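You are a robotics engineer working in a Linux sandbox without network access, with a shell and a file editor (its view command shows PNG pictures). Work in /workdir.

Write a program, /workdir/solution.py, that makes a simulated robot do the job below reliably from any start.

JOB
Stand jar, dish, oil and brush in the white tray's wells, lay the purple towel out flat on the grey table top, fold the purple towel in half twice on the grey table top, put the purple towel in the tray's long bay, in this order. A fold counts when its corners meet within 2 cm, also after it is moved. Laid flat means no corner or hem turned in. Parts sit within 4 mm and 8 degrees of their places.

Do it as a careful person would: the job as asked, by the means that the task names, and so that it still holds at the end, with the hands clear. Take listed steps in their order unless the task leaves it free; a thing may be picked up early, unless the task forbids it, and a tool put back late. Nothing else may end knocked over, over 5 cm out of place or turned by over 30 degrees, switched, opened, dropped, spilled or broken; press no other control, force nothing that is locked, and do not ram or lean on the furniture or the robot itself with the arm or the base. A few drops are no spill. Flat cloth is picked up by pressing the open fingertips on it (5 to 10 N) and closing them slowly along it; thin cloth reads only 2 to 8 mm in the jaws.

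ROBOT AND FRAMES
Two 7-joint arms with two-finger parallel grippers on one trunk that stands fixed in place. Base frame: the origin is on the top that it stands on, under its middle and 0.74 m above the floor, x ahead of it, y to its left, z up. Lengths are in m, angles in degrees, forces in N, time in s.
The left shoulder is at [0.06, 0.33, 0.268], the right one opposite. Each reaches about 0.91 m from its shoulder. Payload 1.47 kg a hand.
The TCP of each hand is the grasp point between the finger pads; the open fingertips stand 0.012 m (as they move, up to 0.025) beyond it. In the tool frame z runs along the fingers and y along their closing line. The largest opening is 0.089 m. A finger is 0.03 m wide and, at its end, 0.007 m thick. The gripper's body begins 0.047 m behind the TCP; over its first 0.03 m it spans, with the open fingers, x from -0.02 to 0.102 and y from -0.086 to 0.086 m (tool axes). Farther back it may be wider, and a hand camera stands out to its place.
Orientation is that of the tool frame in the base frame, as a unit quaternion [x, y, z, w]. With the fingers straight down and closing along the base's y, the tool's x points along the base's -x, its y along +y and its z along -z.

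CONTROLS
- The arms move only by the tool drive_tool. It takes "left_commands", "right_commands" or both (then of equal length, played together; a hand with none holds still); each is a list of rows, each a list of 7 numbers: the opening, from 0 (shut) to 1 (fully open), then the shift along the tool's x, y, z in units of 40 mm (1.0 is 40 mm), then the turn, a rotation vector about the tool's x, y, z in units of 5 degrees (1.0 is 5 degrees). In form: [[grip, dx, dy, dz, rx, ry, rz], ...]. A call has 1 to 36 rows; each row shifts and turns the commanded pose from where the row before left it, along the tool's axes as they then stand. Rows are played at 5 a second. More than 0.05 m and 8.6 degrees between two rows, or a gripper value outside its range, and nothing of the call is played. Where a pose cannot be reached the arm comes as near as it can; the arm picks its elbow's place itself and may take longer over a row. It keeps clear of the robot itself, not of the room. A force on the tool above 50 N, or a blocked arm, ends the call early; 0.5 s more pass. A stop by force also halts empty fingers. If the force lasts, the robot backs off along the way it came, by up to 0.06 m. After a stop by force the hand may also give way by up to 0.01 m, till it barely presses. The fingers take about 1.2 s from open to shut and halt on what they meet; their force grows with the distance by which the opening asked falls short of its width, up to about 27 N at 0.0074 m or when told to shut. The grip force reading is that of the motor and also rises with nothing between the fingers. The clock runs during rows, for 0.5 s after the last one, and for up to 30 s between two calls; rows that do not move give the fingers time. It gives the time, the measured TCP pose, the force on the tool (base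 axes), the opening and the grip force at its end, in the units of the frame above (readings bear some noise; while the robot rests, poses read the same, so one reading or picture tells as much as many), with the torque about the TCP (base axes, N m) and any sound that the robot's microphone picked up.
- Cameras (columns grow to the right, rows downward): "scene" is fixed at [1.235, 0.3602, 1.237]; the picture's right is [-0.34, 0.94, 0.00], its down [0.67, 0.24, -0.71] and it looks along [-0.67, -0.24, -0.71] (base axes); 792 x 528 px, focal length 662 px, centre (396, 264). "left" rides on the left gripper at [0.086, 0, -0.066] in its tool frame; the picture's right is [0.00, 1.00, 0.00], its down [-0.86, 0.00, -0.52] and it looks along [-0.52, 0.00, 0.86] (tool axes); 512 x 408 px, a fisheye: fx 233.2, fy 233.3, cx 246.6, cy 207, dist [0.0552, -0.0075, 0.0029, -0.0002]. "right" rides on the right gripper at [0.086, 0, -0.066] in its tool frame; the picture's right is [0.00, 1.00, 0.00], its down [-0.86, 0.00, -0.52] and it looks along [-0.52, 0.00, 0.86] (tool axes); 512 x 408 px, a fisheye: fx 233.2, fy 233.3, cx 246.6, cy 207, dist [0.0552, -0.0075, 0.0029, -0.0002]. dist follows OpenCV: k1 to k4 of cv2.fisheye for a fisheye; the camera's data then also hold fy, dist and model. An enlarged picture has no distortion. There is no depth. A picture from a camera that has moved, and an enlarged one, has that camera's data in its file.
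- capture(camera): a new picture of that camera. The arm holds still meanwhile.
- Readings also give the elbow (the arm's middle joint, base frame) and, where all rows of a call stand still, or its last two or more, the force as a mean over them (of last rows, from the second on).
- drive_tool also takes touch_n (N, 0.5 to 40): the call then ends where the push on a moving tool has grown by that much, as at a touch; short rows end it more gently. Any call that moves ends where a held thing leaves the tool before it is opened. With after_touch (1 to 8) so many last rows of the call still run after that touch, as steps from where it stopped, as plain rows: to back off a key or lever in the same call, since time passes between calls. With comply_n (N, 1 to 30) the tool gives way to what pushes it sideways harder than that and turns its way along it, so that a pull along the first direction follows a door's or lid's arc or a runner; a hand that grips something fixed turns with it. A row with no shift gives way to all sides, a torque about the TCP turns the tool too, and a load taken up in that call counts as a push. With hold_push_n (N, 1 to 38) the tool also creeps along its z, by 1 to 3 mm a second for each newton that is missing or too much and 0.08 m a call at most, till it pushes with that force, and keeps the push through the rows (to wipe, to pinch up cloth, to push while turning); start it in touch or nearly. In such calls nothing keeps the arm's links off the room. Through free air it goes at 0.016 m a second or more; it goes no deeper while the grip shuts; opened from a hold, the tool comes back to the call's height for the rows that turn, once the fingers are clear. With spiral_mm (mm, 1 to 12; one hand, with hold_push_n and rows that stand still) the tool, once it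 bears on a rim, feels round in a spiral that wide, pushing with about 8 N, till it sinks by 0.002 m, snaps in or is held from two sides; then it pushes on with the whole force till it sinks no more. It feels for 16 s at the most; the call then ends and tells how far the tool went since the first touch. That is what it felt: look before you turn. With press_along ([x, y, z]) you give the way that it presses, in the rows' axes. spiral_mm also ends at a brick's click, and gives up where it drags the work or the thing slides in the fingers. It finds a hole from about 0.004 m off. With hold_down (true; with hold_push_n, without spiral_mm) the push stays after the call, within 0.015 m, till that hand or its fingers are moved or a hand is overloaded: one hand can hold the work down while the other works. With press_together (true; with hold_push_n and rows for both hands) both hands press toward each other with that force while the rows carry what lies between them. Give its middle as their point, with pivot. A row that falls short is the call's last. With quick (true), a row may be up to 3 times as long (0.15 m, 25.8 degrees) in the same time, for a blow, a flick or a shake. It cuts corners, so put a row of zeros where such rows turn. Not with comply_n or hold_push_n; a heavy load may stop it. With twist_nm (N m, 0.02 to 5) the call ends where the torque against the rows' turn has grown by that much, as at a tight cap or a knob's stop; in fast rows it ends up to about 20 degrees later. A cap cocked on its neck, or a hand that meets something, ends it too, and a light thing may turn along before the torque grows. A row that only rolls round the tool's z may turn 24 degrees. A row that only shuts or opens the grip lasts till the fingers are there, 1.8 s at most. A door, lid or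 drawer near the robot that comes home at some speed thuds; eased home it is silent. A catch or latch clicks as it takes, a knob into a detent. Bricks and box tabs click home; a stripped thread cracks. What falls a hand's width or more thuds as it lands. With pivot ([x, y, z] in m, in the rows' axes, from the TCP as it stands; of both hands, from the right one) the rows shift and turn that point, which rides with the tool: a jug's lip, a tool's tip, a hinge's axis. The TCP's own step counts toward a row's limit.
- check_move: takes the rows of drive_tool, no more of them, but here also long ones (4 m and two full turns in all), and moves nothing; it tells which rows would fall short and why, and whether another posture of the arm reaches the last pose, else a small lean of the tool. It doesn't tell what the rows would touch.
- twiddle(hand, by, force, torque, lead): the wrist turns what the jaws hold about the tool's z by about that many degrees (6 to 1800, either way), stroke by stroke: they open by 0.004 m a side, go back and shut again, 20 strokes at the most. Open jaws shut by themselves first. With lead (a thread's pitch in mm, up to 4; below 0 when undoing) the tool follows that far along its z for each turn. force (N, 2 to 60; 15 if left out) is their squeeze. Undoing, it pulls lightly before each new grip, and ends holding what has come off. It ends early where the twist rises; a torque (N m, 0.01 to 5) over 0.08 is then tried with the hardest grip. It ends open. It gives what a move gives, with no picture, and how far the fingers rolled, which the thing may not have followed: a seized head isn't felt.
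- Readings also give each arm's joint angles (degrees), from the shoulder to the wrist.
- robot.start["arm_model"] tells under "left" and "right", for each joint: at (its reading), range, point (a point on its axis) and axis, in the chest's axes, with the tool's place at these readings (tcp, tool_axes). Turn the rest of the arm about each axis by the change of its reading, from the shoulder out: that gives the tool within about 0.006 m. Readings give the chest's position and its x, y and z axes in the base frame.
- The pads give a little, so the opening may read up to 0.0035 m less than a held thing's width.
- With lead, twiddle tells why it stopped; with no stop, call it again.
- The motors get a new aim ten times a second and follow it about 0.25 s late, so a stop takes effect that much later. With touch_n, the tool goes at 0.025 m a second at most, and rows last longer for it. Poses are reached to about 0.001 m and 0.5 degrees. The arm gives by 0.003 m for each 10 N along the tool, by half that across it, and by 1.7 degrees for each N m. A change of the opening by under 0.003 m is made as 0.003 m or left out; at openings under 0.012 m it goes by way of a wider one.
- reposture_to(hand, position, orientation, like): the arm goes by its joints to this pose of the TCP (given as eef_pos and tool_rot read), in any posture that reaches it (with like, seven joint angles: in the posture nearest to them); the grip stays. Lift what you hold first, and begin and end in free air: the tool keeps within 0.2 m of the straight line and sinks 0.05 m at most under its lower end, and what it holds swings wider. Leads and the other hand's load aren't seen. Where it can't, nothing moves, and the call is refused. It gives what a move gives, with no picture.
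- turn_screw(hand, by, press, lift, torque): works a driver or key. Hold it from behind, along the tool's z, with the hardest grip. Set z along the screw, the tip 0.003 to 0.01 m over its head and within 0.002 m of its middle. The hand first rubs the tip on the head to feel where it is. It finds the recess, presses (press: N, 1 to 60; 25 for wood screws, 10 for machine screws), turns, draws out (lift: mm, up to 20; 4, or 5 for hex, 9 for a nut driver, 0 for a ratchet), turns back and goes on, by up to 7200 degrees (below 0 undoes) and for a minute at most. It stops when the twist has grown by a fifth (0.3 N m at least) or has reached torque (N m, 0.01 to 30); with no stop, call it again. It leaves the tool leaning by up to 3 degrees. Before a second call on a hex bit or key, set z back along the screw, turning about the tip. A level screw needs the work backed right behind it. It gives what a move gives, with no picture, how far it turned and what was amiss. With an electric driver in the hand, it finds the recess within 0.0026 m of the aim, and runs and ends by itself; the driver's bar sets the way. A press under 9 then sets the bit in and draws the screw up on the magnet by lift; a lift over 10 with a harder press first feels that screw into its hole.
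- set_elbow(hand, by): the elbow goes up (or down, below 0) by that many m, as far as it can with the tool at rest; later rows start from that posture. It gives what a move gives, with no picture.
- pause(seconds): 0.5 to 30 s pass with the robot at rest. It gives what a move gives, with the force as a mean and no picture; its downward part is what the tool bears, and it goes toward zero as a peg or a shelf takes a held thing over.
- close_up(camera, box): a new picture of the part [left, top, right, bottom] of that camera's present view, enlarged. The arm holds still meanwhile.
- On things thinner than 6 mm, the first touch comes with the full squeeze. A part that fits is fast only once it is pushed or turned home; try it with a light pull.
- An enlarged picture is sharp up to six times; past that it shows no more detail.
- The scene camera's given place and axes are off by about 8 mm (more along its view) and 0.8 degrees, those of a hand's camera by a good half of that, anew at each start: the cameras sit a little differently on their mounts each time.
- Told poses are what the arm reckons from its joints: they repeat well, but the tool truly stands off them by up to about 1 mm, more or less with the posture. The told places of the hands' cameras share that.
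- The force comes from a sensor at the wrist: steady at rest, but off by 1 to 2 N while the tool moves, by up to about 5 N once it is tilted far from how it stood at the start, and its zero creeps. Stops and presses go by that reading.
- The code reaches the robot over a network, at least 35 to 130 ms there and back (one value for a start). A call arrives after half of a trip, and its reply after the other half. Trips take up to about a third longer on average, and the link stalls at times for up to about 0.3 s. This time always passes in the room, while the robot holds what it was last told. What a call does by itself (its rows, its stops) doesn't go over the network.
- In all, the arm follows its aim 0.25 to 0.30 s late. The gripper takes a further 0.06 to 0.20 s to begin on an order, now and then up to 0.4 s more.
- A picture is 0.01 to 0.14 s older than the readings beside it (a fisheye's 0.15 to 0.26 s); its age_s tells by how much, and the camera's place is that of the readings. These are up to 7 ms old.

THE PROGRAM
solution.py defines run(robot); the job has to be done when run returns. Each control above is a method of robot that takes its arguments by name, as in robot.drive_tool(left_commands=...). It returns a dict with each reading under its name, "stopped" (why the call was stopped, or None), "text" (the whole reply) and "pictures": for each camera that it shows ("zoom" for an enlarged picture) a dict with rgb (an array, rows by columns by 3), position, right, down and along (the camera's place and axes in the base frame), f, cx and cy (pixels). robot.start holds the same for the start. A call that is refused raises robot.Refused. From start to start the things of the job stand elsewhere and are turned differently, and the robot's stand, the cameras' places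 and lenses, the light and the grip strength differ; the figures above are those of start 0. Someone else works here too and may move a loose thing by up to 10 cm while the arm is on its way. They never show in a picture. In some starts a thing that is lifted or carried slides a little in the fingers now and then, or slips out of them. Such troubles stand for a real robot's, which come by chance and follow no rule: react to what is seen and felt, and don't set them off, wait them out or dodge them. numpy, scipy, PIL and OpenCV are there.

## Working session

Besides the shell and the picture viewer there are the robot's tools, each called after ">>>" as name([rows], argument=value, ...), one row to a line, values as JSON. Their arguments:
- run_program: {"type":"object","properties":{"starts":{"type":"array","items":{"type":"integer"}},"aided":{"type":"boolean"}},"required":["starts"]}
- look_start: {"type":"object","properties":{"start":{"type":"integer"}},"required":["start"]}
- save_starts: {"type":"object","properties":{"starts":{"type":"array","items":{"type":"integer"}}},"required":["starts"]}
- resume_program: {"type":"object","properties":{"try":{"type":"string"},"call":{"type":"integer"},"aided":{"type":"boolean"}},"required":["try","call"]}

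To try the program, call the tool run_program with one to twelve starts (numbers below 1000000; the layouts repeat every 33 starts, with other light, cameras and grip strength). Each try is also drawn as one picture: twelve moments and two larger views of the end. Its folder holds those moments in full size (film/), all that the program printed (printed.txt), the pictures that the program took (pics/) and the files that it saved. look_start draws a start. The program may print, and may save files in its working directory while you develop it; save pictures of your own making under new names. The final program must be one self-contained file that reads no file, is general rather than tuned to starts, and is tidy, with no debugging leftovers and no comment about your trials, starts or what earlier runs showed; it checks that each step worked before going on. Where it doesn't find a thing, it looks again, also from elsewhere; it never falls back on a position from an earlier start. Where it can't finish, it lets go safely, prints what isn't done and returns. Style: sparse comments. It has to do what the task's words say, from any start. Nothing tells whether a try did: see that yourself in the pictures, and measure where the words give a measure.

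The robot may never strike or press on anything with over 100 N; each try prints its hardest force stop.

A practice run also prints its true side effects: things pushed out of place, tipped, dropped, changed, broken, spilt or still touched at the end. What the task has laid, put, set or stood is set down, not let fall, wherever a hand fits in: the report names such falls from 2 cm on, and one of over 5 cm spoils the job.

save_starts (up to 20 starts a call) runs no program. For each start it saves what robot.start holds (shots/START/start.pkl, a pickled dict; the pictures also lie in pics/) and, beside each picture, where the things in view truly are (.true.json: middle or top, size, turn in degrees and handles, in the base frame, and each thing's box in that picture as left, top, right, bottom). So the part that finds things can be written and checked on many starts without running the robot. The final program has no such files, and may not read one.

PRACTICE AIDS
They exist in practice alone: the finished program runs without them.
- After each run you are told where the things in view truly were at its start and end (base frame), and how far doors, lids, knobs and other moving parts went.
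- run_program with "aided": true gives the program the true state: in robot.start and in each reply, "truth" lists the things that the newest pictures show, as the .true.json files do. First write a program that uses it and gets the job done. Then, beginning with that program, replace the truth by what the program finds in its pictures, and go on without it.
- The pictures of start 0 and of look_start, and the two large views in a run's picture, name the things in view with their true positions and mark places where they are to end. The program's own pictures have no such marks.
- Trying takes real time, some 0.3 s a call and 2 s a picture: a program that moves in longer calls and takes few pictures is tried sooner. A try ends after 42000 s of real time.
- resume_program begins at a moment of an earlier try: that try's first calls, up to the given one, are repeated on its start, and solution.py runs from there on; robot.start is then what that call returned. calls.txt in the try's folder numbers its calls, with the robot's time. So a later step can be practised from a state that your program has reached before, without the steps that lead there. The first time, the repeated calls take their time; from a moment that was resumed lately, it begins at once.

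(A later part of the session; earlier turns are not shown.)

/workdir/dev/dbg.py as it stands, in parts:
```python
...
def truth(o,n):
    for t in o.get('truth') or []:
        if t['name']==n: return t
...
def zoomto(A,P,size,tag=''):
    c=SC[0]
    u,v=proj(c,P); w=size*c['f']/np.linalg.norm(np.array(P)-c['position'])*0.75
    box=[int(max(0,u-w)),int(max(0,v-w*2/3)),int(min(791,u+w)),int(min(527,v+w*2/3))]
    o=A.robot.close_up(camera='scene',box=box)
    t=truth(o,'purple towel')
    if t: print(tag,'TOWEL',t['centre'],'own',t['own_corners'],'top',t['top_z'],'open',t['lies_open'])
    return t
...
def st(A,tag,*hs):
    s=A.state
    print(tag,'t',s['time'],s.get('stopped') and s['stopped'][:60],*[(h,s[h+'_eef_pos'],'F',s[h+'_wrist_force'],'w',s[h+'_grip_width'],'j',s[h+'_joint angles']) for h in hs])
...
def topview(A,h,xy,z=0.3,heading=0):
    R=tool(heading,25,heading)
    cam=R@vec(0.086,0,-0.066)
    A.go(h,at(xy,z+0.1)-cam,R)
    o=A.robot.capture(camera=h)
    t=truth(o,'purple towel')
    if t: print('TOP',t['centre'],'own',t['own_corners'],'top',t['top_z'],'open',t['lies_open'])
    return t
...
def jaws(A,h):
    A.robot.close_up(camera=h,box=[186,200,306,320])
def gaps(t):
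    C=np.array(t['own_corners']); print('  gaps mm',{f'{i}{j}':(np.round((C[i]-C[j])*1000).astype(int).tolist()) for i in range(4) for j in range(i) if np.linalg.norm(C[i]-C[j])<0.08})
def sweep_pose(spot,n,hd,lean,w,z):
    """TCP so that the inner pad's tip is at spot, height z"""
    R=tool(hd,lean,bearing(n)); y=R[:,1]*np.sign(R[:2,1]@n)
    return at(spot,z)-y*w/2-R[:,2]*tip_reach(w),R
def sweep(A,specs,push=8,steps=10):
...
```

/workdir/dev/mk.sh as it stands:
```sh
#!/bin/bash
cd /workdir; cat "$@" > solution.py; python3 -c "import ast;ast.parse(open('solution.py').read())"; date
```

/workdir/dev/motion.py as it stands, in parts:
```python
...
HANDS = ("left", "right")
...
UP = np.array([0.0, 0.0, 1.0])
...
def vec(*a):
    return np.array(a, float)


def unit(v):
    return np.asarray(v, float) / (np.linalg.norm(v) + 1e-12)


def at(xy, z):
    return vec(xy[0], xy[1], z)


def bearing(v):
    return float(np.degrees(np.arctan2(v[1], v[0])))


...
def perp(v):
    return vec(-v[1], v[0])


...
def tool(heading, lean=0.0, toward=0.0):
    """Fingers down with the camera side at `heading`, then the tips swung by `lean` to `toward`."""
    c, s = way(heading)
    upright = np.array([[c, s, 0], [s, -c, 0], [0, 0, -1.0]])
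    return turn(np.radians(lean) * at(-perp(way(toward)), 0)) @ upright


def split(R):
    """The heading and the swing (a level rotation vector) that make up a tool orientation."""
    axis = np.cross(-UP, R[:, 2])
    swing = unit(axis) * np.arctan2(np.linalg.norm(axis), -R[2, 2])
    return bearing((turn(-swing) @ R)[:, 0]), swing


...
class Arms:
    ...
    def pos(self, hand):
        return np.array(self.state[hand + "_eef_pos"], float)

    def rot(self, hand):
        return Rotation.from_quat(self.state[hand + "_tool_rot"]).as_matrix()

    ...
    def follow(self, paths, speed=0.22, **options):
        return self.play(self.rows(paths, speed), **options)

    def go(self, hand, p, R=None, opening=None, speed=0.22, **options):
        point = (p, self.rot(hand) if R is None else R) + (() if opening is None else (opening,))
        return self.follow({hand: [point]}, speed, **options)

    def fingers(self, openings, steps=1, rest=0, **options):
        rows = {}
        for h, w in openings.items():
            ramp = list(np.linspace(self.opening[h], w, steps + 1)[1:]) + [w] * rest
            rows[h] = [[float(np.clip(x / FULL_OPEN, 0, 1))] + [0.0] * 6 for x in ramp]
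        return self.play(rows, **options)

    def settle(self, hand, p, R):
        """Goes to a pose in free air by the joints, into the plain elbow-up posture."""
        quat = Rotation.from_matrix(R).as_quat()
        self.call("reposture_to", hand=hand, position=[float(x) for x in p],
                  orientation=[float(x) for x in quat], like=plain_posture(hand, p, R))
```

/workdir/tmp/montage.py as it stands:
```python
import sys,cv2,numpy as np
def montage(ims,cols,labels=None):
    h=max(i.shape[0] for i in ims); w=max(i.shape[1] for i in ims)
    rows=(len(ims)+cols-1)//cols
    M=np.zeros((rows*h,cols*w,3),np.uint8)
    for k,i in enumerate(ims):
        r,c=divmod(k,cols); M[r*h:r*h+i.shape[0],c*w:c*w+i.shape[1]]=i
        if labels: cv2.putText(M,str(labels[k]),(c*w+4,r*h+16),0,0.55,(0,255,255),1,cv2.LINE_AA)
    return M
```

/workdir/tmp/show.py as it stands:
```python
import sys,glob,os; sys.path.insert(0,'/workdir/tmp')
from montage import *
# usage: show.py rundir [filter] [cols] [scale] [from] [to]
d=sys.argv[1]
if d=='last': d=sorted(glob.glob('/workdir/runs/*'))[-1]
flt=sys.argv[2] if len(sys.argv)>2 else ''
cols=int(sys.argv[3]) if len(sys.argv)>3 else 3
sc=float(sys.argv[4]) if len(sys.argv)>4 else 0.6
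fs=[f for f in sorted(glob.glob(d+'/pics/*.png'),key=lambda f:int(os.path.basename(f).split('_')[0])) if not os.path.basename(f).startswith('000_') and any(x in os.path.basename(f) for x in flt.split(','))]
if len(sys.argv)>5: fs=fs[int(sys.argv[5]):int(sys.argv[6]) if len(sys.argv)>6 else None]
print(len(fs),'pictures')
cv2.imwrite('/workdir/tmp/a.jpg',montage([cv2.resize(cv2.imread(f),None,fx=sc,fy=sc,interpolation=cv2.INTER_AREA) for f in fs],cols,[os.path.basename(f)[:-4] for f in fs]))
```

```bash
cd /workdir && python3 tmp/show.py last '' 3 0.75
```

```text
8 pictures
```

View /workdir/tmp/a.jpg

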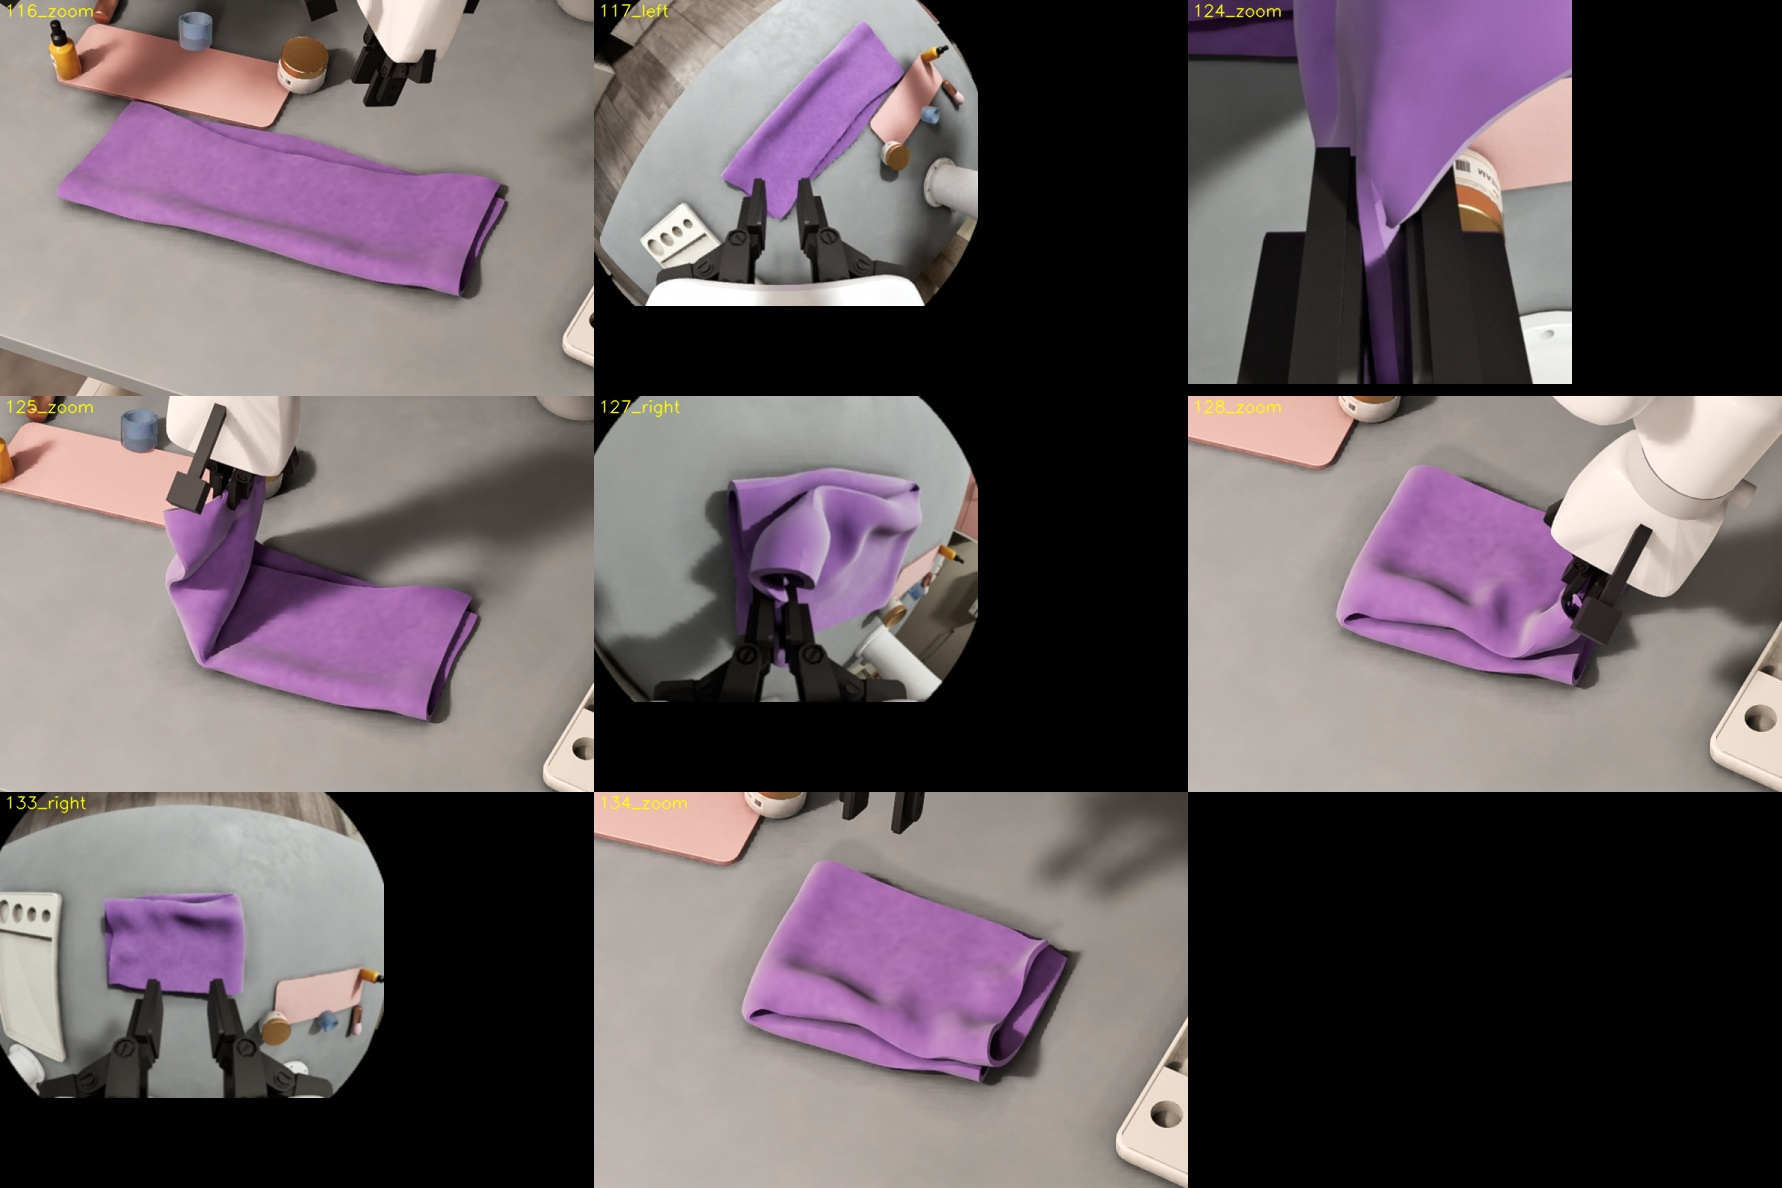

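```bash
cd /workdir && python3 tmp/show.py runs/011_start0 '' 4 0.6 -8
```

```text
8 pictures
```

View /workdir/tmp/a.jpg

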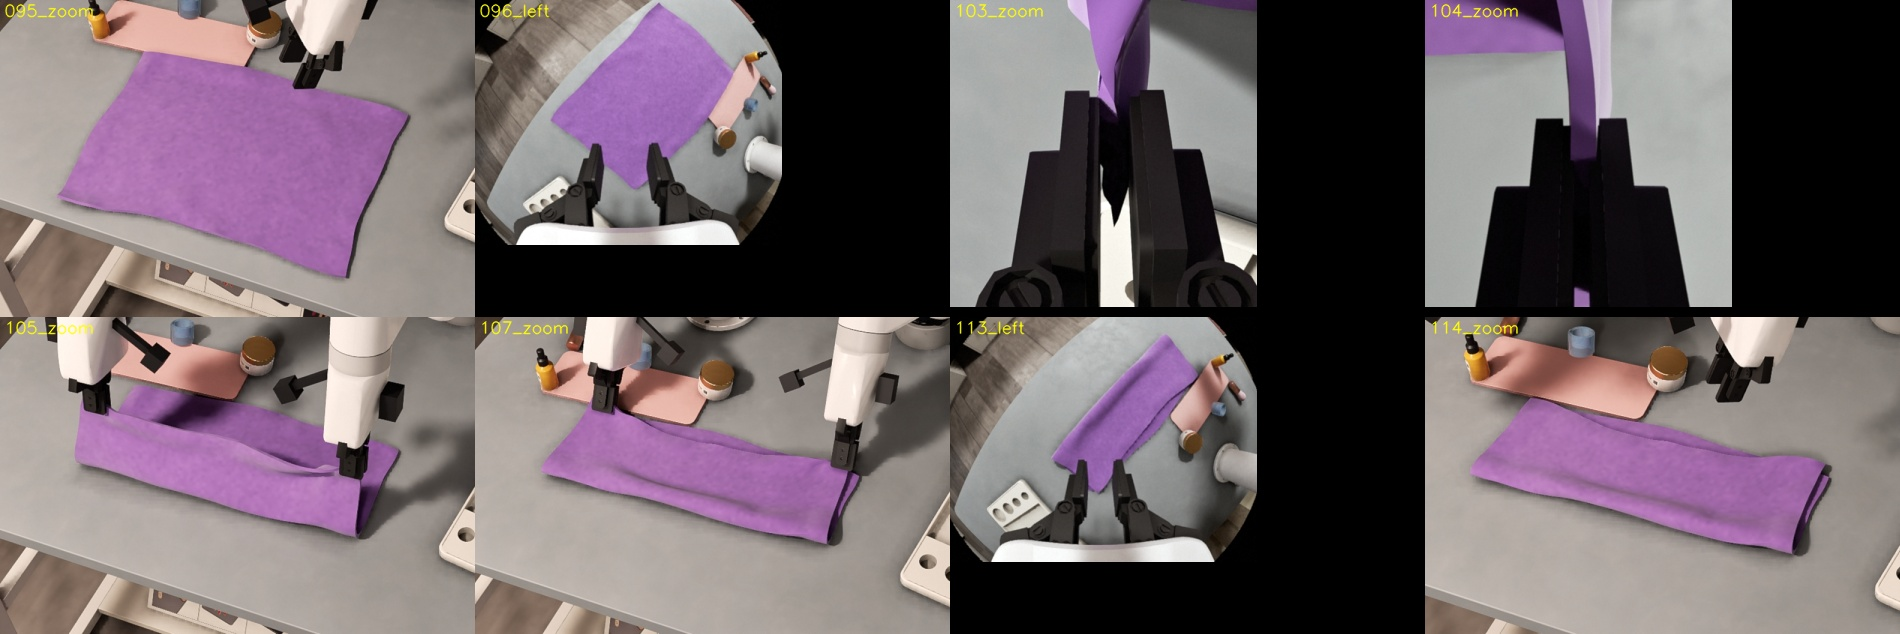

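```bash
cd /workdir && cat > dev/e13.py <<'EOF'
def tipat(p,z,R): return at(p,z)-R[:,2]*0.025,R
def run(robot):
    A=Arms(robot)
    o=robot.capture(camera='left'); t=truth(o,'purple towel')
    C=np.array(t['own_corners'])[:,:2]
    e=unit(C[3]-C[0]); n=perp(e); n=n if n[0]<0 else -n
    hd={'left':bearing(-e),'right':bearing(e)}
    E={'left':e,'right':-e}; far={'left':C[0],'right':C[3]}; near={'left':C[1],'right':C[2]}
    s=0.024; D=0.030
    A.settle('right',at(far['right'],0.15),tool(hd['right']));A.settle('left',at(far['left'],0.15),tool(hd['left']))
    sweep(A,{h:dict(spot=far[h]+s*E[h]+n*D,n=n,hd=hd[h],w=0.05,we=0.008,l0=3,l1=l1,z=0.003,pin=1) for h,l1 in (('left',10),('right',20))})
    for h in HANDS: jaws(A,h)
    back=bearing(-n)
    p0={h:far[h]+s*E[h]+n*(D-0.004) for h in HANDS}; p1={h:near[h]+s*E[h]-n*(D-0.004) for h in HANDS}
    prof=[(0.05,0.035,-10,0.001),(0.22,0.075,0,0.002),(0.5,0.105,5,0.003),(0.75,0.075,10,0.003),(0.93,0.035,15,0.003),(1,0.014,15,0.002)]
    def path(h,prof): return [tipat(p0[h]+(p1[h]-p0[h])*f-E[h]*sx,z,tool(hd[h],l,back)) for f,z,l,sx in prof]
    A.follow({h:path(h,prof[:4]) for h in HANDS},0.1); st(A,'mid',*HANDS)
    for h in HANDS: robot.close_up(camera=h,box=[146,160,346,360])
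    zoomto(A,vec(0.45,-0.2,0.0),0.45)
    A.follow({h:path(h,prof[4:]) for h in HANDS},0.1); st(A,'end',*HANDS)
    gaps(zoomto(A,vec(0.40,-0.2,0.0),0.45))
    A.fingers({h:0.022 for h in HANDS},steps=2,rest=2)
    A.follow({h:[(A.pos(h)-A.rot(h)[:,2]*0.04,A.rot(h)),(A.pos(h)-A.rot(h)[:,2]*0.04+UP*0.08,tool(hd[h]))] for h in HANDS},0.1)
    gaps(zoomto(A,vec(0.40,-0.2,0.0),0.4))
    print(C)
EOF
dev/mk.sh dev/motion.py dev/cam.py dev/dbg.py dev/e13.py
```

```text
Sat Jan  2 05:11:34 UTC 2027
```

>>> resume_program(try="010_start0", call=69, aided=true)

```text
start 0: the program ran to its end; ended at 164 s after 16 calls; force stops 0; side effects: none; picture: runs/015_start0/film.png
truly, at the start (base frame, m): manicure tray middle [0.312, 0.238, 0.009], turned -98.0 degrees; hand cream jar middle [0.237, -0.255, 0.024], turned 22.0 degrees; dappen dish middle [0.228, -0.388, 0.02], turned -107.0 degrees; cuticle oil bottle middle [0.316, -0.495, 0.044], turned 0.0 degrees; dust brush middle [0.199, -0.51, 0.013], turned -85.0 degrees; purple towel middle [0.48, -0.365, 0.022], its own corners [[0.4, -0.291, 0.027], [0.607, -0.33, 0.004], [0.48, -0.478, 0.003], [0.477, -0.289, 0.007]], 27% lying open; grey table top top [0.225, -0.05, 0.0], turned 90.0 degrees; tray's long bay top [0.276, 0.243, 0.004], turned -98.0 degrees
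truly, at the end (base frame, m): manicure tray middle [0.312, 0.238, 0.009], turned -98.0 degrees; hand cream jar middle [0.237, -0.255, 0.024], turned 22.0 degrees; dappen dish middle [0.228, -0.388, 0.02], turned -107.0 degrees; cuticle oil bottle middle [0.316, -0.495, 0.044], turned 0.0 degrees; dust brush middle [0.199, -0.51, 0.013], turned -85.0 degrees; purple towel middle [0.386, -0.206, 0.007], its own corners [[0.314, -0.001, 0.011], [0.307, 0.004, 0.003], [0.331, -0.413, 0.003], [0.332, -0.412, 0.01]], 54% lying open; tray's long bay top [0.276, 0.243, 0.004], turned -98.0 degrees; care board middle [0.279, -0.385, 0.003], turned 93.0 degrees
down t 145.9 None ('left', [0.5789, -0.0023, 0.0255], 'F', [1.3, -0.6, 0.3], 'w', 0.05, 'j', [31.8, 44.1, 0.5, 86.9, 1.7, 51.5, 123.9]) ('right', [0.5968, -0.3638, 0.025], 'F', [0.3, 0.0, 0.6], 'w', 0.05, 'j', [-3.0, 31.5, -0.5, 108.9, -0.3, 42.8, 83.7])
closed t 153.8 None ('left', [0.5621, -0.0033, 0.027], 'F', [0.9, 1.4, 7.9], 'w', 0.0065, 'j', [29.9, 45.4, 2.4, 83.7, 4.7, 58.8, 122.1]) ('right', [0.5843, -0.3647, 0.0256], 'F', [2.5, 0.3, 7.2], 'w', 0.0041, 'j', [-1.7, 40.8, -1.5, 91.3, -1.2, 67.6, 84.9])
mid t 157.4 None ('left', [0.3829, -0.0109, 0.0947], 'F', [-0.2, -0.3, -0.3], 'w', 0.0056, 'j', [47.6, 8.3, 1.2, 132.7, -14.4, 33.9, 153.1]) ('right', [0.4014, -0.3859, 0.0945], 'F', [-0.2, -0.1, 0.1], 'w', 0.0032, 'j', [-5.5, -15.3, -5.0, 161.0, 3.4, 24.9, 73.7])
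 TOWEL [0.399, -0.204, 0.018] own [[0.382, 0.002, 0.086], [0.307, 0.004, 0.003], [0.331, -0.412, 0.004], [0.403, -0.408, 0.092]] top 0.092 open 0.56
end t 159.5 None ('left', [0.328, -0.0164, 0.0384], 'F', [0.2, -0.1, 0.0], 'w', 0.0056, 'j', [63.7, 11.8, -9.2, 141.2, -30.1, 21.7, 175.2]) ('right', [0.3466, -0.3888, 0.0382], 'F', [0.1, -0.5, -0.2], 'w', 0.0032, 'j', [2.4, -13.1, -14.5, 176.3, 10.5, 1.9, 64.3])
 TOWEL [0.385, -0.206, 0.008] own [[0.328, -0.004, 0.029], [0.307, 0.004, 0.003], [0.33, -0.413, 0.004], [0.348, -0.411, 0.036]] top 0.036 open 0.53
  gaps mm {'10': [-21, 8, -26], '32': [18, 2, 32]}
 TOWEL [0.386, -0.206, 0.007] own [[0.314, -0.001, 0.011], [0.307, 0.004, 0.003], [0.331, -0.413, 0.003], [0.332, -0.412, 0.01]] top 0.022 open 0.54
  gaps mm {'10': [-7, 5, -8], '32': [1, 1, 7]}
[[ 0.581  0.022]
 [ 0.307  0.005]
 [ 0.328 -0.412]
 [ 0.602 -0.388]]
```

```bash
cd /workdir && python3 tmp/show.py last '' 4 0.6 -7
```

```text
7 pictures
```

View /workdir/tmp/a.jpg

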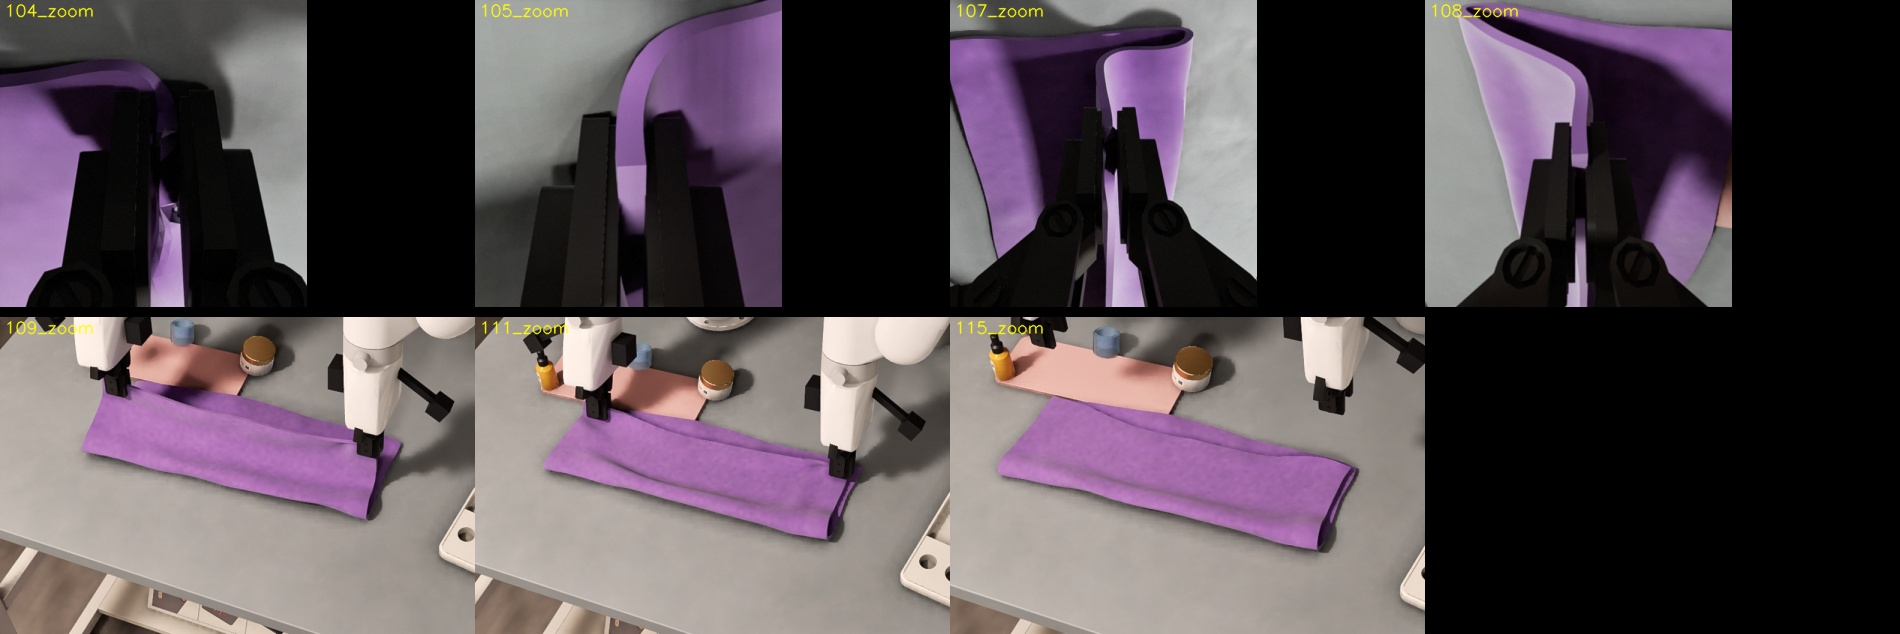

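```bash
cd /workdir && cat >> dev/dbg.py <<'EOF'
def tipat(p,z,R): return at(p,z)-R[:,2]*0.025,R
def scoop(A,specs,push=8,steps=10):
    # spot, n, hd, w, we (closed width), t (pile under inner finger), lmax
    def pose(s,w,dz=0):
        w=max(w,s['we']); l=min(np.degrees(np.arcsin(min(1,s['t']/w))),s['lmax'])
        p,R=sweep_pose(s['spot'],s['n'],s['hd'],l,w,w*np.sin(np.radians(l))+dz); return p,R
    A.follow({h:[pose(s,s['w'],0.06)+(s['w'],),pose(s,s['w'],0.001)] for h,s in specs.items()}); st(A,'down',*specs)
    P={h:[pose(s,s['w']*(1-k/steps),0.001)+(s['w']*(1-k/steps),) for k in list(range(1,steps+1))+[steps]*2] for h,s in specs.items()}
    A.follow(P,hold_push_n=push); st(A,'closed',*specs)
def release(A,hs,w):
    A.fingers({h:w for h in hs},steps=2,rest=2)
    A.follow({h:[(A.pos(h)-A.rot(h)[:,2]*0.04,A.rot(h)),(A.pos(h)-A.rot(h)[:,2]*0.04+UP*0.08,tool(split(A.rot(h))[0]))] for h in hs},0.1)
def fold1(A,C,D=0.030,s=0.024):
    e=unit(C[3]-C[0]); n=perp(e); n=n if n[0]<0 else -n
    hd={'left':bearing(e),'right':bearing(-e)}
    E={'left':e,'right':-e}; far={'left':C[0],'right':C[3]}; near={'left':C[1],'right':C[2]}
    A.settle('right',at(far['right'],0.15),tool(hd['right']));A.settle('left',at(far['left'],0.15),tool(hd['left']))
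    scoop(A,{h:dict(spot=far[h]+s*E[h]+n*D,n=n,hd=hd[h],w=0.048,we=0.008,t=0.004,lmax=20) for h in HANDS})
    back=bearing(-n)
    p0={h:far[h]+s*E[h]+n*(D-0.004) for h in HANDS}; p1={h:near[h]+s*E[h]-n*(D-0.005) for h in HANDS}
    prof=[(0.05,0.035,-10,0.001),(0.22,0.075,0,0.002),(0.5,0.10,3,0.003),(0.78,0.07,5,0.003),(0.98,0.035,5,0.003),(1,0.014,5,0.002)]
    def path(h,prof): return [tipat(p0[h]+(p1[h]-p0[h])*f-E[h]*sx,z,tool(hd[h],l,back)) for f,z,l,sx in prof]
    A.follow({h:path(h,prof) for h in HANDS},0.1); st(A,'end',*HANDS)
    gaps(zoomto(A,vec(0.40,-0.2,0.0),0.45))
    release(A,HANDS,0.022)
    t=zoomto(A,vec(0.40,-0.2,0.0),0.4); gaps(t); return t
def fold2(A,C,s=0.04,D=0.036,short=0.03,lean=25,apex=0.16,zend=0.024):
    a=(C[2]+C[3])/2; b=(C[0]+C[1])/2
    n=unit(b-a); e=-perp(n)
    hd=bearing(e); h='right'
    A.go('left',vec(0.35,0.3,0.25),tool(-20))
    scoop(A,{'right':dict(spot=a+e*s+n*D,n=n,hd=hd,w=0.054,we=0.014,t=0.008,lmax=22)})
    p0=a+e*s+n*(D-0.007); p1=b+e*s-n*short
    back=bearing(-n)
    prof=[(0.04,0.045,-15),(0.22,0.72*apex,0),(0.5,apex,0.4*lean),(0.75,0.7*apex,0.8*lean),(0.93,0.055,lean),(1,zend,lean)]
    def path(prof): return [tipat(p0+(p1-p0)*f,z,tool(hd,l,back)) for f,z,l in prof]
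    A.follow({'right':path(prof[:3])},0.1); st(A,'mid','right')
    zoomto(A,vec(0.40,-0.15,0.05),0.35)
    A.follow({'right':path(prof[3:])},0.1); st(A,'end','right')
    gaps(zoomto(A,vec(0.40,-0.1,0.0),0.3))
    release(A,['right'],0.03)
    t=zoomto(A,vec(0.40,-0.1,0.0),0.3); gaps(t); return t
def own(t): return np.array(t['own_corners'])[:,:2]
EOF
cat > dev/e14.py <<'EOF'
def run(robot):
    A=Arms(robot)
    o=robot.capture(camera='left'); t=truth(o,'purple towel')
    t=fold1(A,own(t))
    t=fold2(A,own(t))
EOF
dev/mk.sh dev/motion.py dev/cam.py dev/dbg.py dev/e14.py
```

```text
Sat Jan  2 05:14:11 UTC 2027
```

>>> resume_program(try="010_start0", call=69, aided=true)

```text
start 0: the program ran to its end; ended at 177 s after 20 calls; force stops 0; side effects: none; picture: runs/016_start0/film.png
truly, at the start (base frame, m): manicure tray middle [0.312, 0.238, 0.009], turned -98.0 degrees; hand cream jar middle [0.237, -0.255, 0.024], turned 22.0 degrees; dappen dish middle [0.228, -0.388, 0.02], turned -107.0 degrees; cuticle oil bottle middle [0.316, -0.495, 0.044], turned 0.0 degrees; dust brush middle [0.199, -0.51, 0.013], turned -85.0 degrees; purple towel middle [0.48, -0.365, 0.022], its own corners [[0.4, -0.291, 0.027], [0.607, -0.33, 0.004], [0.48, -0.478, 0.003], [0.477, -0.289, 0.007]], 27% lying open; grey table top top [0.225, -0.05, 0.0], turned 90.0 degrees; tray's long bay top [0.276, 0.243, 0.004], turned -98.0 degrees
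truly, at the end (base frame, m): manicure tray middle [0.312, 0.238, 0.009], turned -98.0 degrees; hand cream jar middle [0.237, -0.255, 0.024], turned 22.0 degrees; dappen dish middle [0.228, -0.388, 0.02], turned -107.0 degrees; cuticle oil bottle middle [0.316, -0.495, 0.044], turned 0.0 degrees; dust brush middle [0.199, -0.51, 0.013], turned -85.0 degrees; purple towel middle [0.374, -0.091, 0.013], its own corners [[0.306, 0.006, 0.007], [0.313, 0.011, 0.003], [0.32, -0.013, 0.038], [0.316, 0.017, 0.018]], 27% lying open; grey table top top [0.225, -0.05, 0.0], turned 90.0 degrees; tray's long bay top [0.276, 0.243, 0.004], turned -98.0 degrees; care board middle [0.279, -0.385, 0.003], turned 93.0 degrees
down t 143.5 None ('left', [0.5792, -0.0025, 0.0261], 'F', [1.0, -0.5, 0.2], 'w', 0.0479, 'j', [30.5, 45.1, 1.7, 84.9, 1.7, 53.8, -56.3]) ('right', [0.5964, -0.364, 0.0258], 'F', [0.6, -0.5, -0.4], 'w', 0.0479, 'j', [-4.7, 32.2, 1.4, 107.2, -1.9, 45.4, -95.1])
closed t 147.1 None ('left', [0.5669, -0.0025, 0.0259], 'F', [3.1, 1.5, 7.5], 'w', 0.0044, 'j', [26.1, 55.0, 5.4, 66.7, 6.3, 75.1, -59.7]) ('right', [0.5853, -0.3646, 0.0256], 'F', [2.6, 0.7, 6.7], 'w', 0.0041, 'j', [-3.6, 40.8, 0.9, 91.4, -2.9, 67.4, -94.2])
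end t 151.4 None ('left', [0.327, -0.0155, 0.0351], 'F', [-0.1, -0.8, 0.3], 'w', 0.0041, 'j', [45.8, 13.3, 7.0, 137.8, -12.0, 27.1, -23.8]) ('right', [0.3472, -0.3891, 0.0363], 'F', [-0.5, 0.8, 1.5], 'w', 0.0032, 'j', [-9.0, -10.2, -3.2, 168.2, 2.8, 17.9, -107.6])
 TOWEL [0.384, -0.205, 0.008] own [[0.326, -0.002, 0.025], [0.314, 0.004, 0.003], [0.331, -0.411, 0.003], [0.349, -0.412, 0.031]] top 0.031 open 0.52
  gaps mm {'10': [-12, 6, -22], '32': [18, -1, 28]}
 TOWEL [0.384, -0.205, 0.007] own [[0.307, -0.001, 0.014], [0.313, 0.004, 0.003], [0.336, -0.412, 0.003], [0.333, -0.413, 0.01]] top 0.022 open 0.52
  gaps mm {'10': [6, 5, -11], '32': [-3, -1, 7]}
down t 162.6 None ('right', [0.3736, -0.4048, 0.0265], 'F', [0.3, -0.9, 0.4], 'w', 0.0553, 'j', [-20.8, 0.3, 4.9, 156.4, 17.5, 27.1, -34.9])
closed t 165.6 None ('right', [0.3744, -0.3899, 0.0271], 'F', [-1.0, -1.7, 7.5], 'w', 0.0077, 'j', [-23.7, 4.2, 3.3, 151.0, 33.1, 39.0, -52.1])
mid t 169.1 None ('right', [0.3603, -0.1987, 0.1811], 'F', [0.7, 0.3, -0.5], 'w', 0.0068, 'j', [-11.5, -27.1, 38.2, 145.5, 8.2, 60.3, 15.0])
 TOWEL [0.378, -0.156, 0.047] own [[0.305, -0.004, 0.014], [0.311, 0.002, 0.003], [0.327, -0.21, 0.158], [0.332, -0.217, 0.16]] top 0.181 open 0.3
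end t 172.5 None ('right', [0.3514, -0.0158, 0.0462], 'F', [0.6, 0.1, 1.1], 'w', 0.0065, 'j', [6.6, 36.0, 53.3, 116.0, -44.3, 72.7, 81.9])
 TOWEL [0.373, -0.093, 0.014] own [[0.306, 0.005, 0.01], [0.312, 0.011, 0.003], [0.318, -0.033, 0.026], [0.323, -0.039, 0.029]] top 0.071 open 0.27
  gaps mm {'10': [6, 6, -7], '20': [12, -38, 16], '21': [6, -44, 23], '30': [17, -44, 19], '31': [11, -50, 26], '32': [5, -6, 3]}
 TOWEL [0.374, -0.091, 0.013] own [[0.306, 0.006, 0.007], [0.313, 0.011, 0.003], [0.32, -0.013, 0.038], [0.316, 0.017, 0.018]] top 0.043 open 0.27
  gaps mm {'10': [7, 5, -4], '20': [14, -19, 31], '21': [7, -24, 35], '30': [10, 11, 11], '31': [3, 6, 15], '32': [-4, 30, -20]}
```

```bash
cd /workdir && python3 tmp/show.py last '' 3 0.6 -5; tail -22 runs/016_start0/calls.txt | cut -c1-120
```

```text
5 pictures
68 137.0 s capture
69 137.1 s close_up
70 137.2 s capture
71 139.3 s reposture_to
72 142.0 s reposture_to
73 143.5 s drive_tool
74 147.1 s drive_tool
75 151.4 s drive_tool
76 151.6 s close_up
77 153.7 s drive_tool
78 155.5 s drive_tool
79 155.6 s close_up
80 158.1 s drive_tool
81 162.6 s drive_tool
82 165.6 s drive_tool
83 169.1 s drive_tool
84 169.2 s close_up
85 172.5 s drive_tool
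86 172.6 s close_up
87 174.5 s drive_tool
88 176.4 s drive_tool
89 176.5 s close_up
```

View /workdir/tmp/a.jpg

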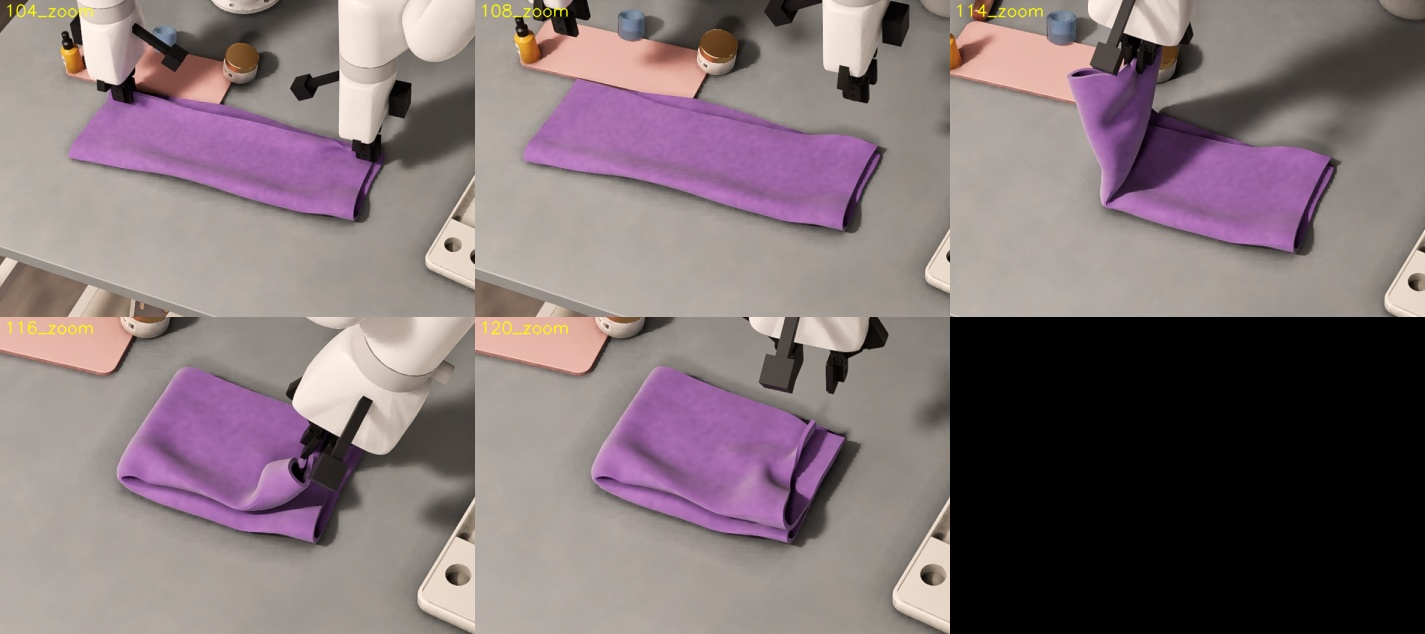

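```bash
cd /workdir && cat > dev/e15.py <<'EOF'
def run(robot):
    A=Arms(robot); h='right'
    n=unit(vec(-0.055,1)); e=-perp(n); b=vec(0.31,0.008)
    R=tool(bearing(e),20,bearing(-n))
    p=b+e*0.035
    A.follow({h:[tipat(p-n*0.06,0.06,R)+(0.0,),tipat(p-n*0.055,0.024,R),tipat(p-n*0.01,0.020,R)]},0.06); st(A,'stroke',h)
    gaps(zoomto(A,vec(0.37,-0.05,0.0),0.2))
    A.go(h,A.pos(h)+UP*0.09)
    gaps(zoomto(A,vec(0.37,-0.05,0.0),0.2))
    p=b+e*0.075
    A.follow({h:[tipat(p-n*0.07,0.06,R)+(0.0,),tipat(p-n*0.07,0.022,R),tipat(p-n*0.01,0.020,R)]},0.06); st(A,'stroke',h)
    A.go(h,A.pos(h)+UP*0.09)
    gaps(zoomto(A,vec(0.37,-0.05,0.0),0.2))
    p=b+e*0.045
    A.follow({h:[tipat(p-n*0.04,0.06,R)+(0.0,),tipat(p-n*0.04,0.022,R)]},0.1)
    A.go(h,A.pos(h)-UP*0.02,touch_n=5); st(A,'press',h)
    A.go(h,A.pos(h)+UP*0.09)
    gaps(zoomto(A,vec(0.37,-0.05,0.0),0.2))
    topview(A,h,(0.38,-0.03),0.1,90)
EOF
dev/mk.sh dev/motion.py dev/cam.py dev/dbg.py dev/e15.py
```

```text
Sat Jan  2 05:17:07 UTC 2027
```

>>> resume_program(try="016_start0", call=89, aided=true)

```text
start 0: the program ran to its end; ended at 196 s after 13 calls; force stops 0; side effects: none; picture: runs/017_start0/film.png
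truly, at the start (base frame, m): manicure tray middle [0.312, 0.238, 0.009], turned -98.0 degrees; hand cream jar middle [0.237, -0.255, 0.024], turned 22.0 degrees; dappen dish middle [0.228, -0.388, 0.02], turned -107.0 degrees; cuticle oil bottle middle [0.316, -0.495, 0.044], turned 0.0 degrees; dust brush middle [0.199, -0.51, 0.013], turned -85.0 degrees; purple towel middle [0.48, -0.365, 0.022], its own corners [[0.4, -0.291, 0.027], [0.607, -0.33, 0.004], [0.48, -0.478, 0.003], [0.477, -0.289, 0.007]], 27% lying open; grey table top top [0.225, -0.05, 0.0], turned 90.0 degrees; tray's long bay top [0.276, 0.243, 0.004], turned -98.0 degrees
truly, at the end (base frame, m): manicure tray middle [0.312, 0.238, 0.009], turned -98.0 degrees; hand cream jar middle [0.237, -0.255, 0.024], turned 22.0 degrees; dappen dish middle [0.228, -0.388, 0.02], turned -107.0 degrees; cuticle oil bottle middle [0.316, -0.495, 0.044], turned 0.0 degrees; dust brush middle [0.199, -0.51, 0.013], turned -85.0 degrees; purple towel middle [0.372, -0.049, 0.013], its own corners [[0.302, 0.046, 0.007], [0.308, 0.051, 0.003], [0.31, 0.041, 0.034], [0.312, 0.056, 0.018]], 26% lying open; grey table top top [0.225, -0.05, 0.0], turned 90.0 degrees; tray's long bay top [0.276, 0.243, 0.004], turned -98.0 degrees; care board middle [0.279, -0.385, 0.003], turned 93.0 degrees
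stroke t 180.2 None ('right', [0.3452, 0.0085, 0.0434], 'F', [0.2, -0.2, 0.3], 'w', 0.0, 'j', [8.3, 35.2, 51.8, 116.1, -42.1, 67.3, 81.9])
 TOWEL [0.37, -0.07, 0.013] own [[0.306, 0.03, 0.008], [0.313, 0.034, 0.003], [0.317, 0.027, 0.03], [0.317, 0.04, 0.018]] top 0.039 open 0.27
  gaps mm {'10': [7, 4, -5], '20': [11, -3, 22], '21': [4, -7, 27], '30': [11, 10, 10], '31': [4, 6, 15], '32': [0, 13, -12]}
 TOWEL [0.37, -0.07, 0.013] own [[0.306, 0.03, 0.007], [0.313, 0.034, 0.003], [0.316, 0.025, 0.033], [0.317, 0.04, 0.019]] top 0.04 open 0.27
  gaps mm {'10': [7, 4, -4], '20': [10, -5, 26], '21': [3, -9, 30], '30': [11, 10, 12], '31': [4, 6, 16], '32': [1, 15, -14]}
stroke t 185.7 None ('right', [0.3852, 0.0108, 0.0432], 'F', [0.2, 0.4, 0.7], 'w', 0.0, 'j', [8.3, 38.5, 49.8, 110.1, -43.8, 69.2, 77.9])
 TOWEL [0.372, -0.049, 0.013] own [[0.302, 0.045, 0.007], [0.308, 0.05, 0.003], [0.31, 0.042, 0.033], [0.312, 0.056, 0.019]] top 0.036 open 0.26
  gaps mm {'10': [6, 5, -4], '20': [8, -3, 26], '21': [2, -8, 30], '30': [10, 11, 12], '31': [4, 6, 16], '32': [2, 14, -14]}
press t 190.3 stopped in row 1 (right hand): the force on the tool changed ('right', [0.3567, -0.02, 0.0381], 'F', [0.4, 0.1, 3.4], 'w', 0.0, 'j', [3.5, 33.0, 52.1, 120.2, -42.7, 64.3, 79.2])
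 TOWEL [0.372, -0.049, 0.013] own [[0.302, 0.046, 0.007], [0.308, 0.051, 0.003], [0.31, 0.041, 0.034], [0.312, 0.056, 0.018]] top 0.036 open 0.26
  gaps mm {'10': [6, 5, -4], '20': [8, -5, 27], '21': [2, -10, 31], '30': [10, 10, 11], '31': [4, 5, 15], '32': [2, 15, -16]}
TOP [0.372, -0.049, 0.013] own [[0.302, 0.046, 0.007], [0.308, 0.051, 0.003], [0.31, 0.041, 0.034], [0.312, 0.056, 0.018]] top 0.036 open 0.26
```

```bash
cd /workdir && python3 tmp/show.py last '' 3 0.6 -5
```

```text
5 pictures
```

View /workdir/tmp/a.jpg

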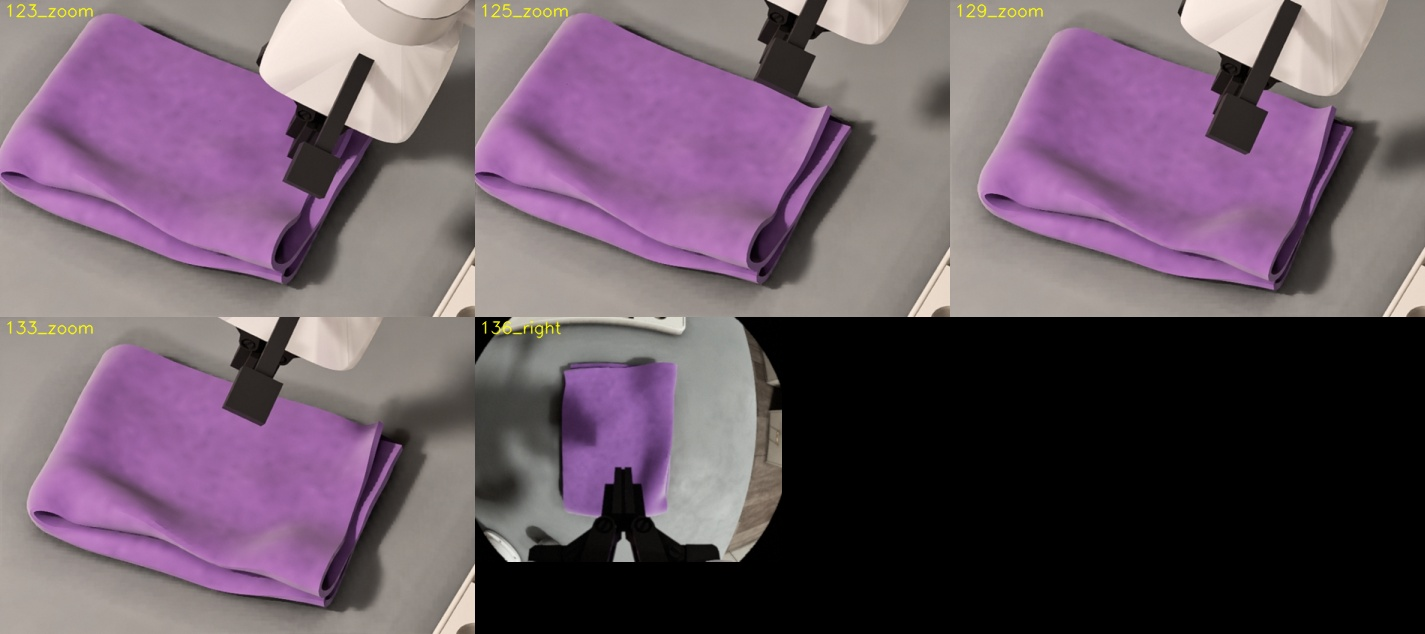

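```bash
cd /workdir && cat >> dev/dbg.py <<'EOF'
def fold2r(A,C,s=0.04,D=0.036,short=0.028,lean=50,apex=0.16,zend=0.022,lmax=30):
    b=(C[2]+C[3])/2; a=(C[0]+C[1])/2
    n=unit(b-a); e=perp(n)
    hd=bearing(e); h='right'
    A.go('left',vec(0.35,0.35,0.25),tool(0))
    A.settle(h,at(a,0.15),tool(hd))
    scoop(A,{'right':dict(spot=a+e*s+n*D,n=n,hd=hd,w=0.054,we=0.014,t=0.008,lmax=lmax)})
    p0=a+e*s+n*(D-0.007); p1=b+e*s-n*short
    back=bearing(-n)
    prof=[(0.04,0.045,-20),(0.22,0.72*apex,0),(0.5,apex,0.4*lean),(0.75,0.7*apex,0.8*lean),(0.93,0.055,lean),(1,zend,lean)]
    def path(prof): return [tipat(p0+(p1-p0)*f,z,tool(hd,l,back)) for f,z,l in prof]
    A.follow({'right':path(prof)},0.1); st(A,'end','right')
    gaps(zoomto(A,at(b-n*0.07+e*0.06,0.03),0.3))
    R=A.rot(h); y=R[:,1]*np.sign(R[2,1])
    A.go(h,A.pos(h)+y*0.009,R,0.024,speed=0.03); A.fingers({h:0.024},rest=1)
    A.follow({h:[(A.pos(h)-A.rot(h)[:,2]*0.04,A.rot(h)),(A.pos(h)-A.rot(h)[:,2]*0.04+UP*0.08,tool(hd))]},0.1)
    t=zoomto(A,at(b-n*0.07+e*0.06,0.0),0.25); gaps(t); return t
EOF
cat > dev/e16.py <<'EOF'
def run(robot):
    A=Arms(robot)
    t=zoomto(A,vec(0.40,-0.2,0.0),0.4)
    t=fold2r(A,own(t)); print(t)
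    A.go('right',vec(0.35,-0.55,0.25),tool(-30))
    C=own(t); K=np.array(t['corners'])[:,:2]; K=K[np.argsort(-K[:,1])]
    c=K[:2].mean(0); n=unit(K[2:].mean(0)-c); h='left'
    hd=bearing(perp(n))
    A.settle(h,at(c,0.15),tool(hd))
    scoop(A,{h:dict(spot=c+n*0.04,n=n,hd=hd,w=0.064,we=0.022,t=0.016,lmax=20)})
    zoomto(A,at(c+n*0.06,0.02),0.3)
    A.follow({h:[tipat(c+n*0.04,0.06,tool(hd,20,bearing(n))),tipat(c+n*0.09,0.16,tool(hd,10,bearing(n))),tipat(c+n*0.11,0.24,tool(hd))]},0.1); st(A,'up',h)
    gaps(zoomto(A,at(c+n*0.1,0.12),0.35))
    u=-vec(np.sin(np.radians(-98)),-np.cos(np.radians(-98))); bay=vec(0.276,0.243)
    hd2=bearing(perp(-u))
    def T(s,z,l): return tipat(bay+u*s,z,tool(hd2,l,bearing(-u)))
    A.follow({h:[T(-0.07,0.24,0)]},0.15); st(A,'over',h)
    gaps(zoomto(A,at(bay,0.1),0.4))
    A.follow({h:[T(-0.07,0.195,0),T(-0.03,0.165,5),T(0.03,0.10,12),T(0.065,0.04,15),T(0.068,0.018,15)]},0.08); st(A,'laid',h)
    gaps(zoomto(A,at(bay,0.03),0.4))
    release(A,[h],0.04)
    t=zoomto(A,at(bay,0.03),0.35); gaps(t); print(t)
EOF
dev/mk.sh dev/motion.py dev/cam.py dev/dbg.py dev/e16.py
```

```text
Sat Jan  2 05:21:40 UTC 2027
```

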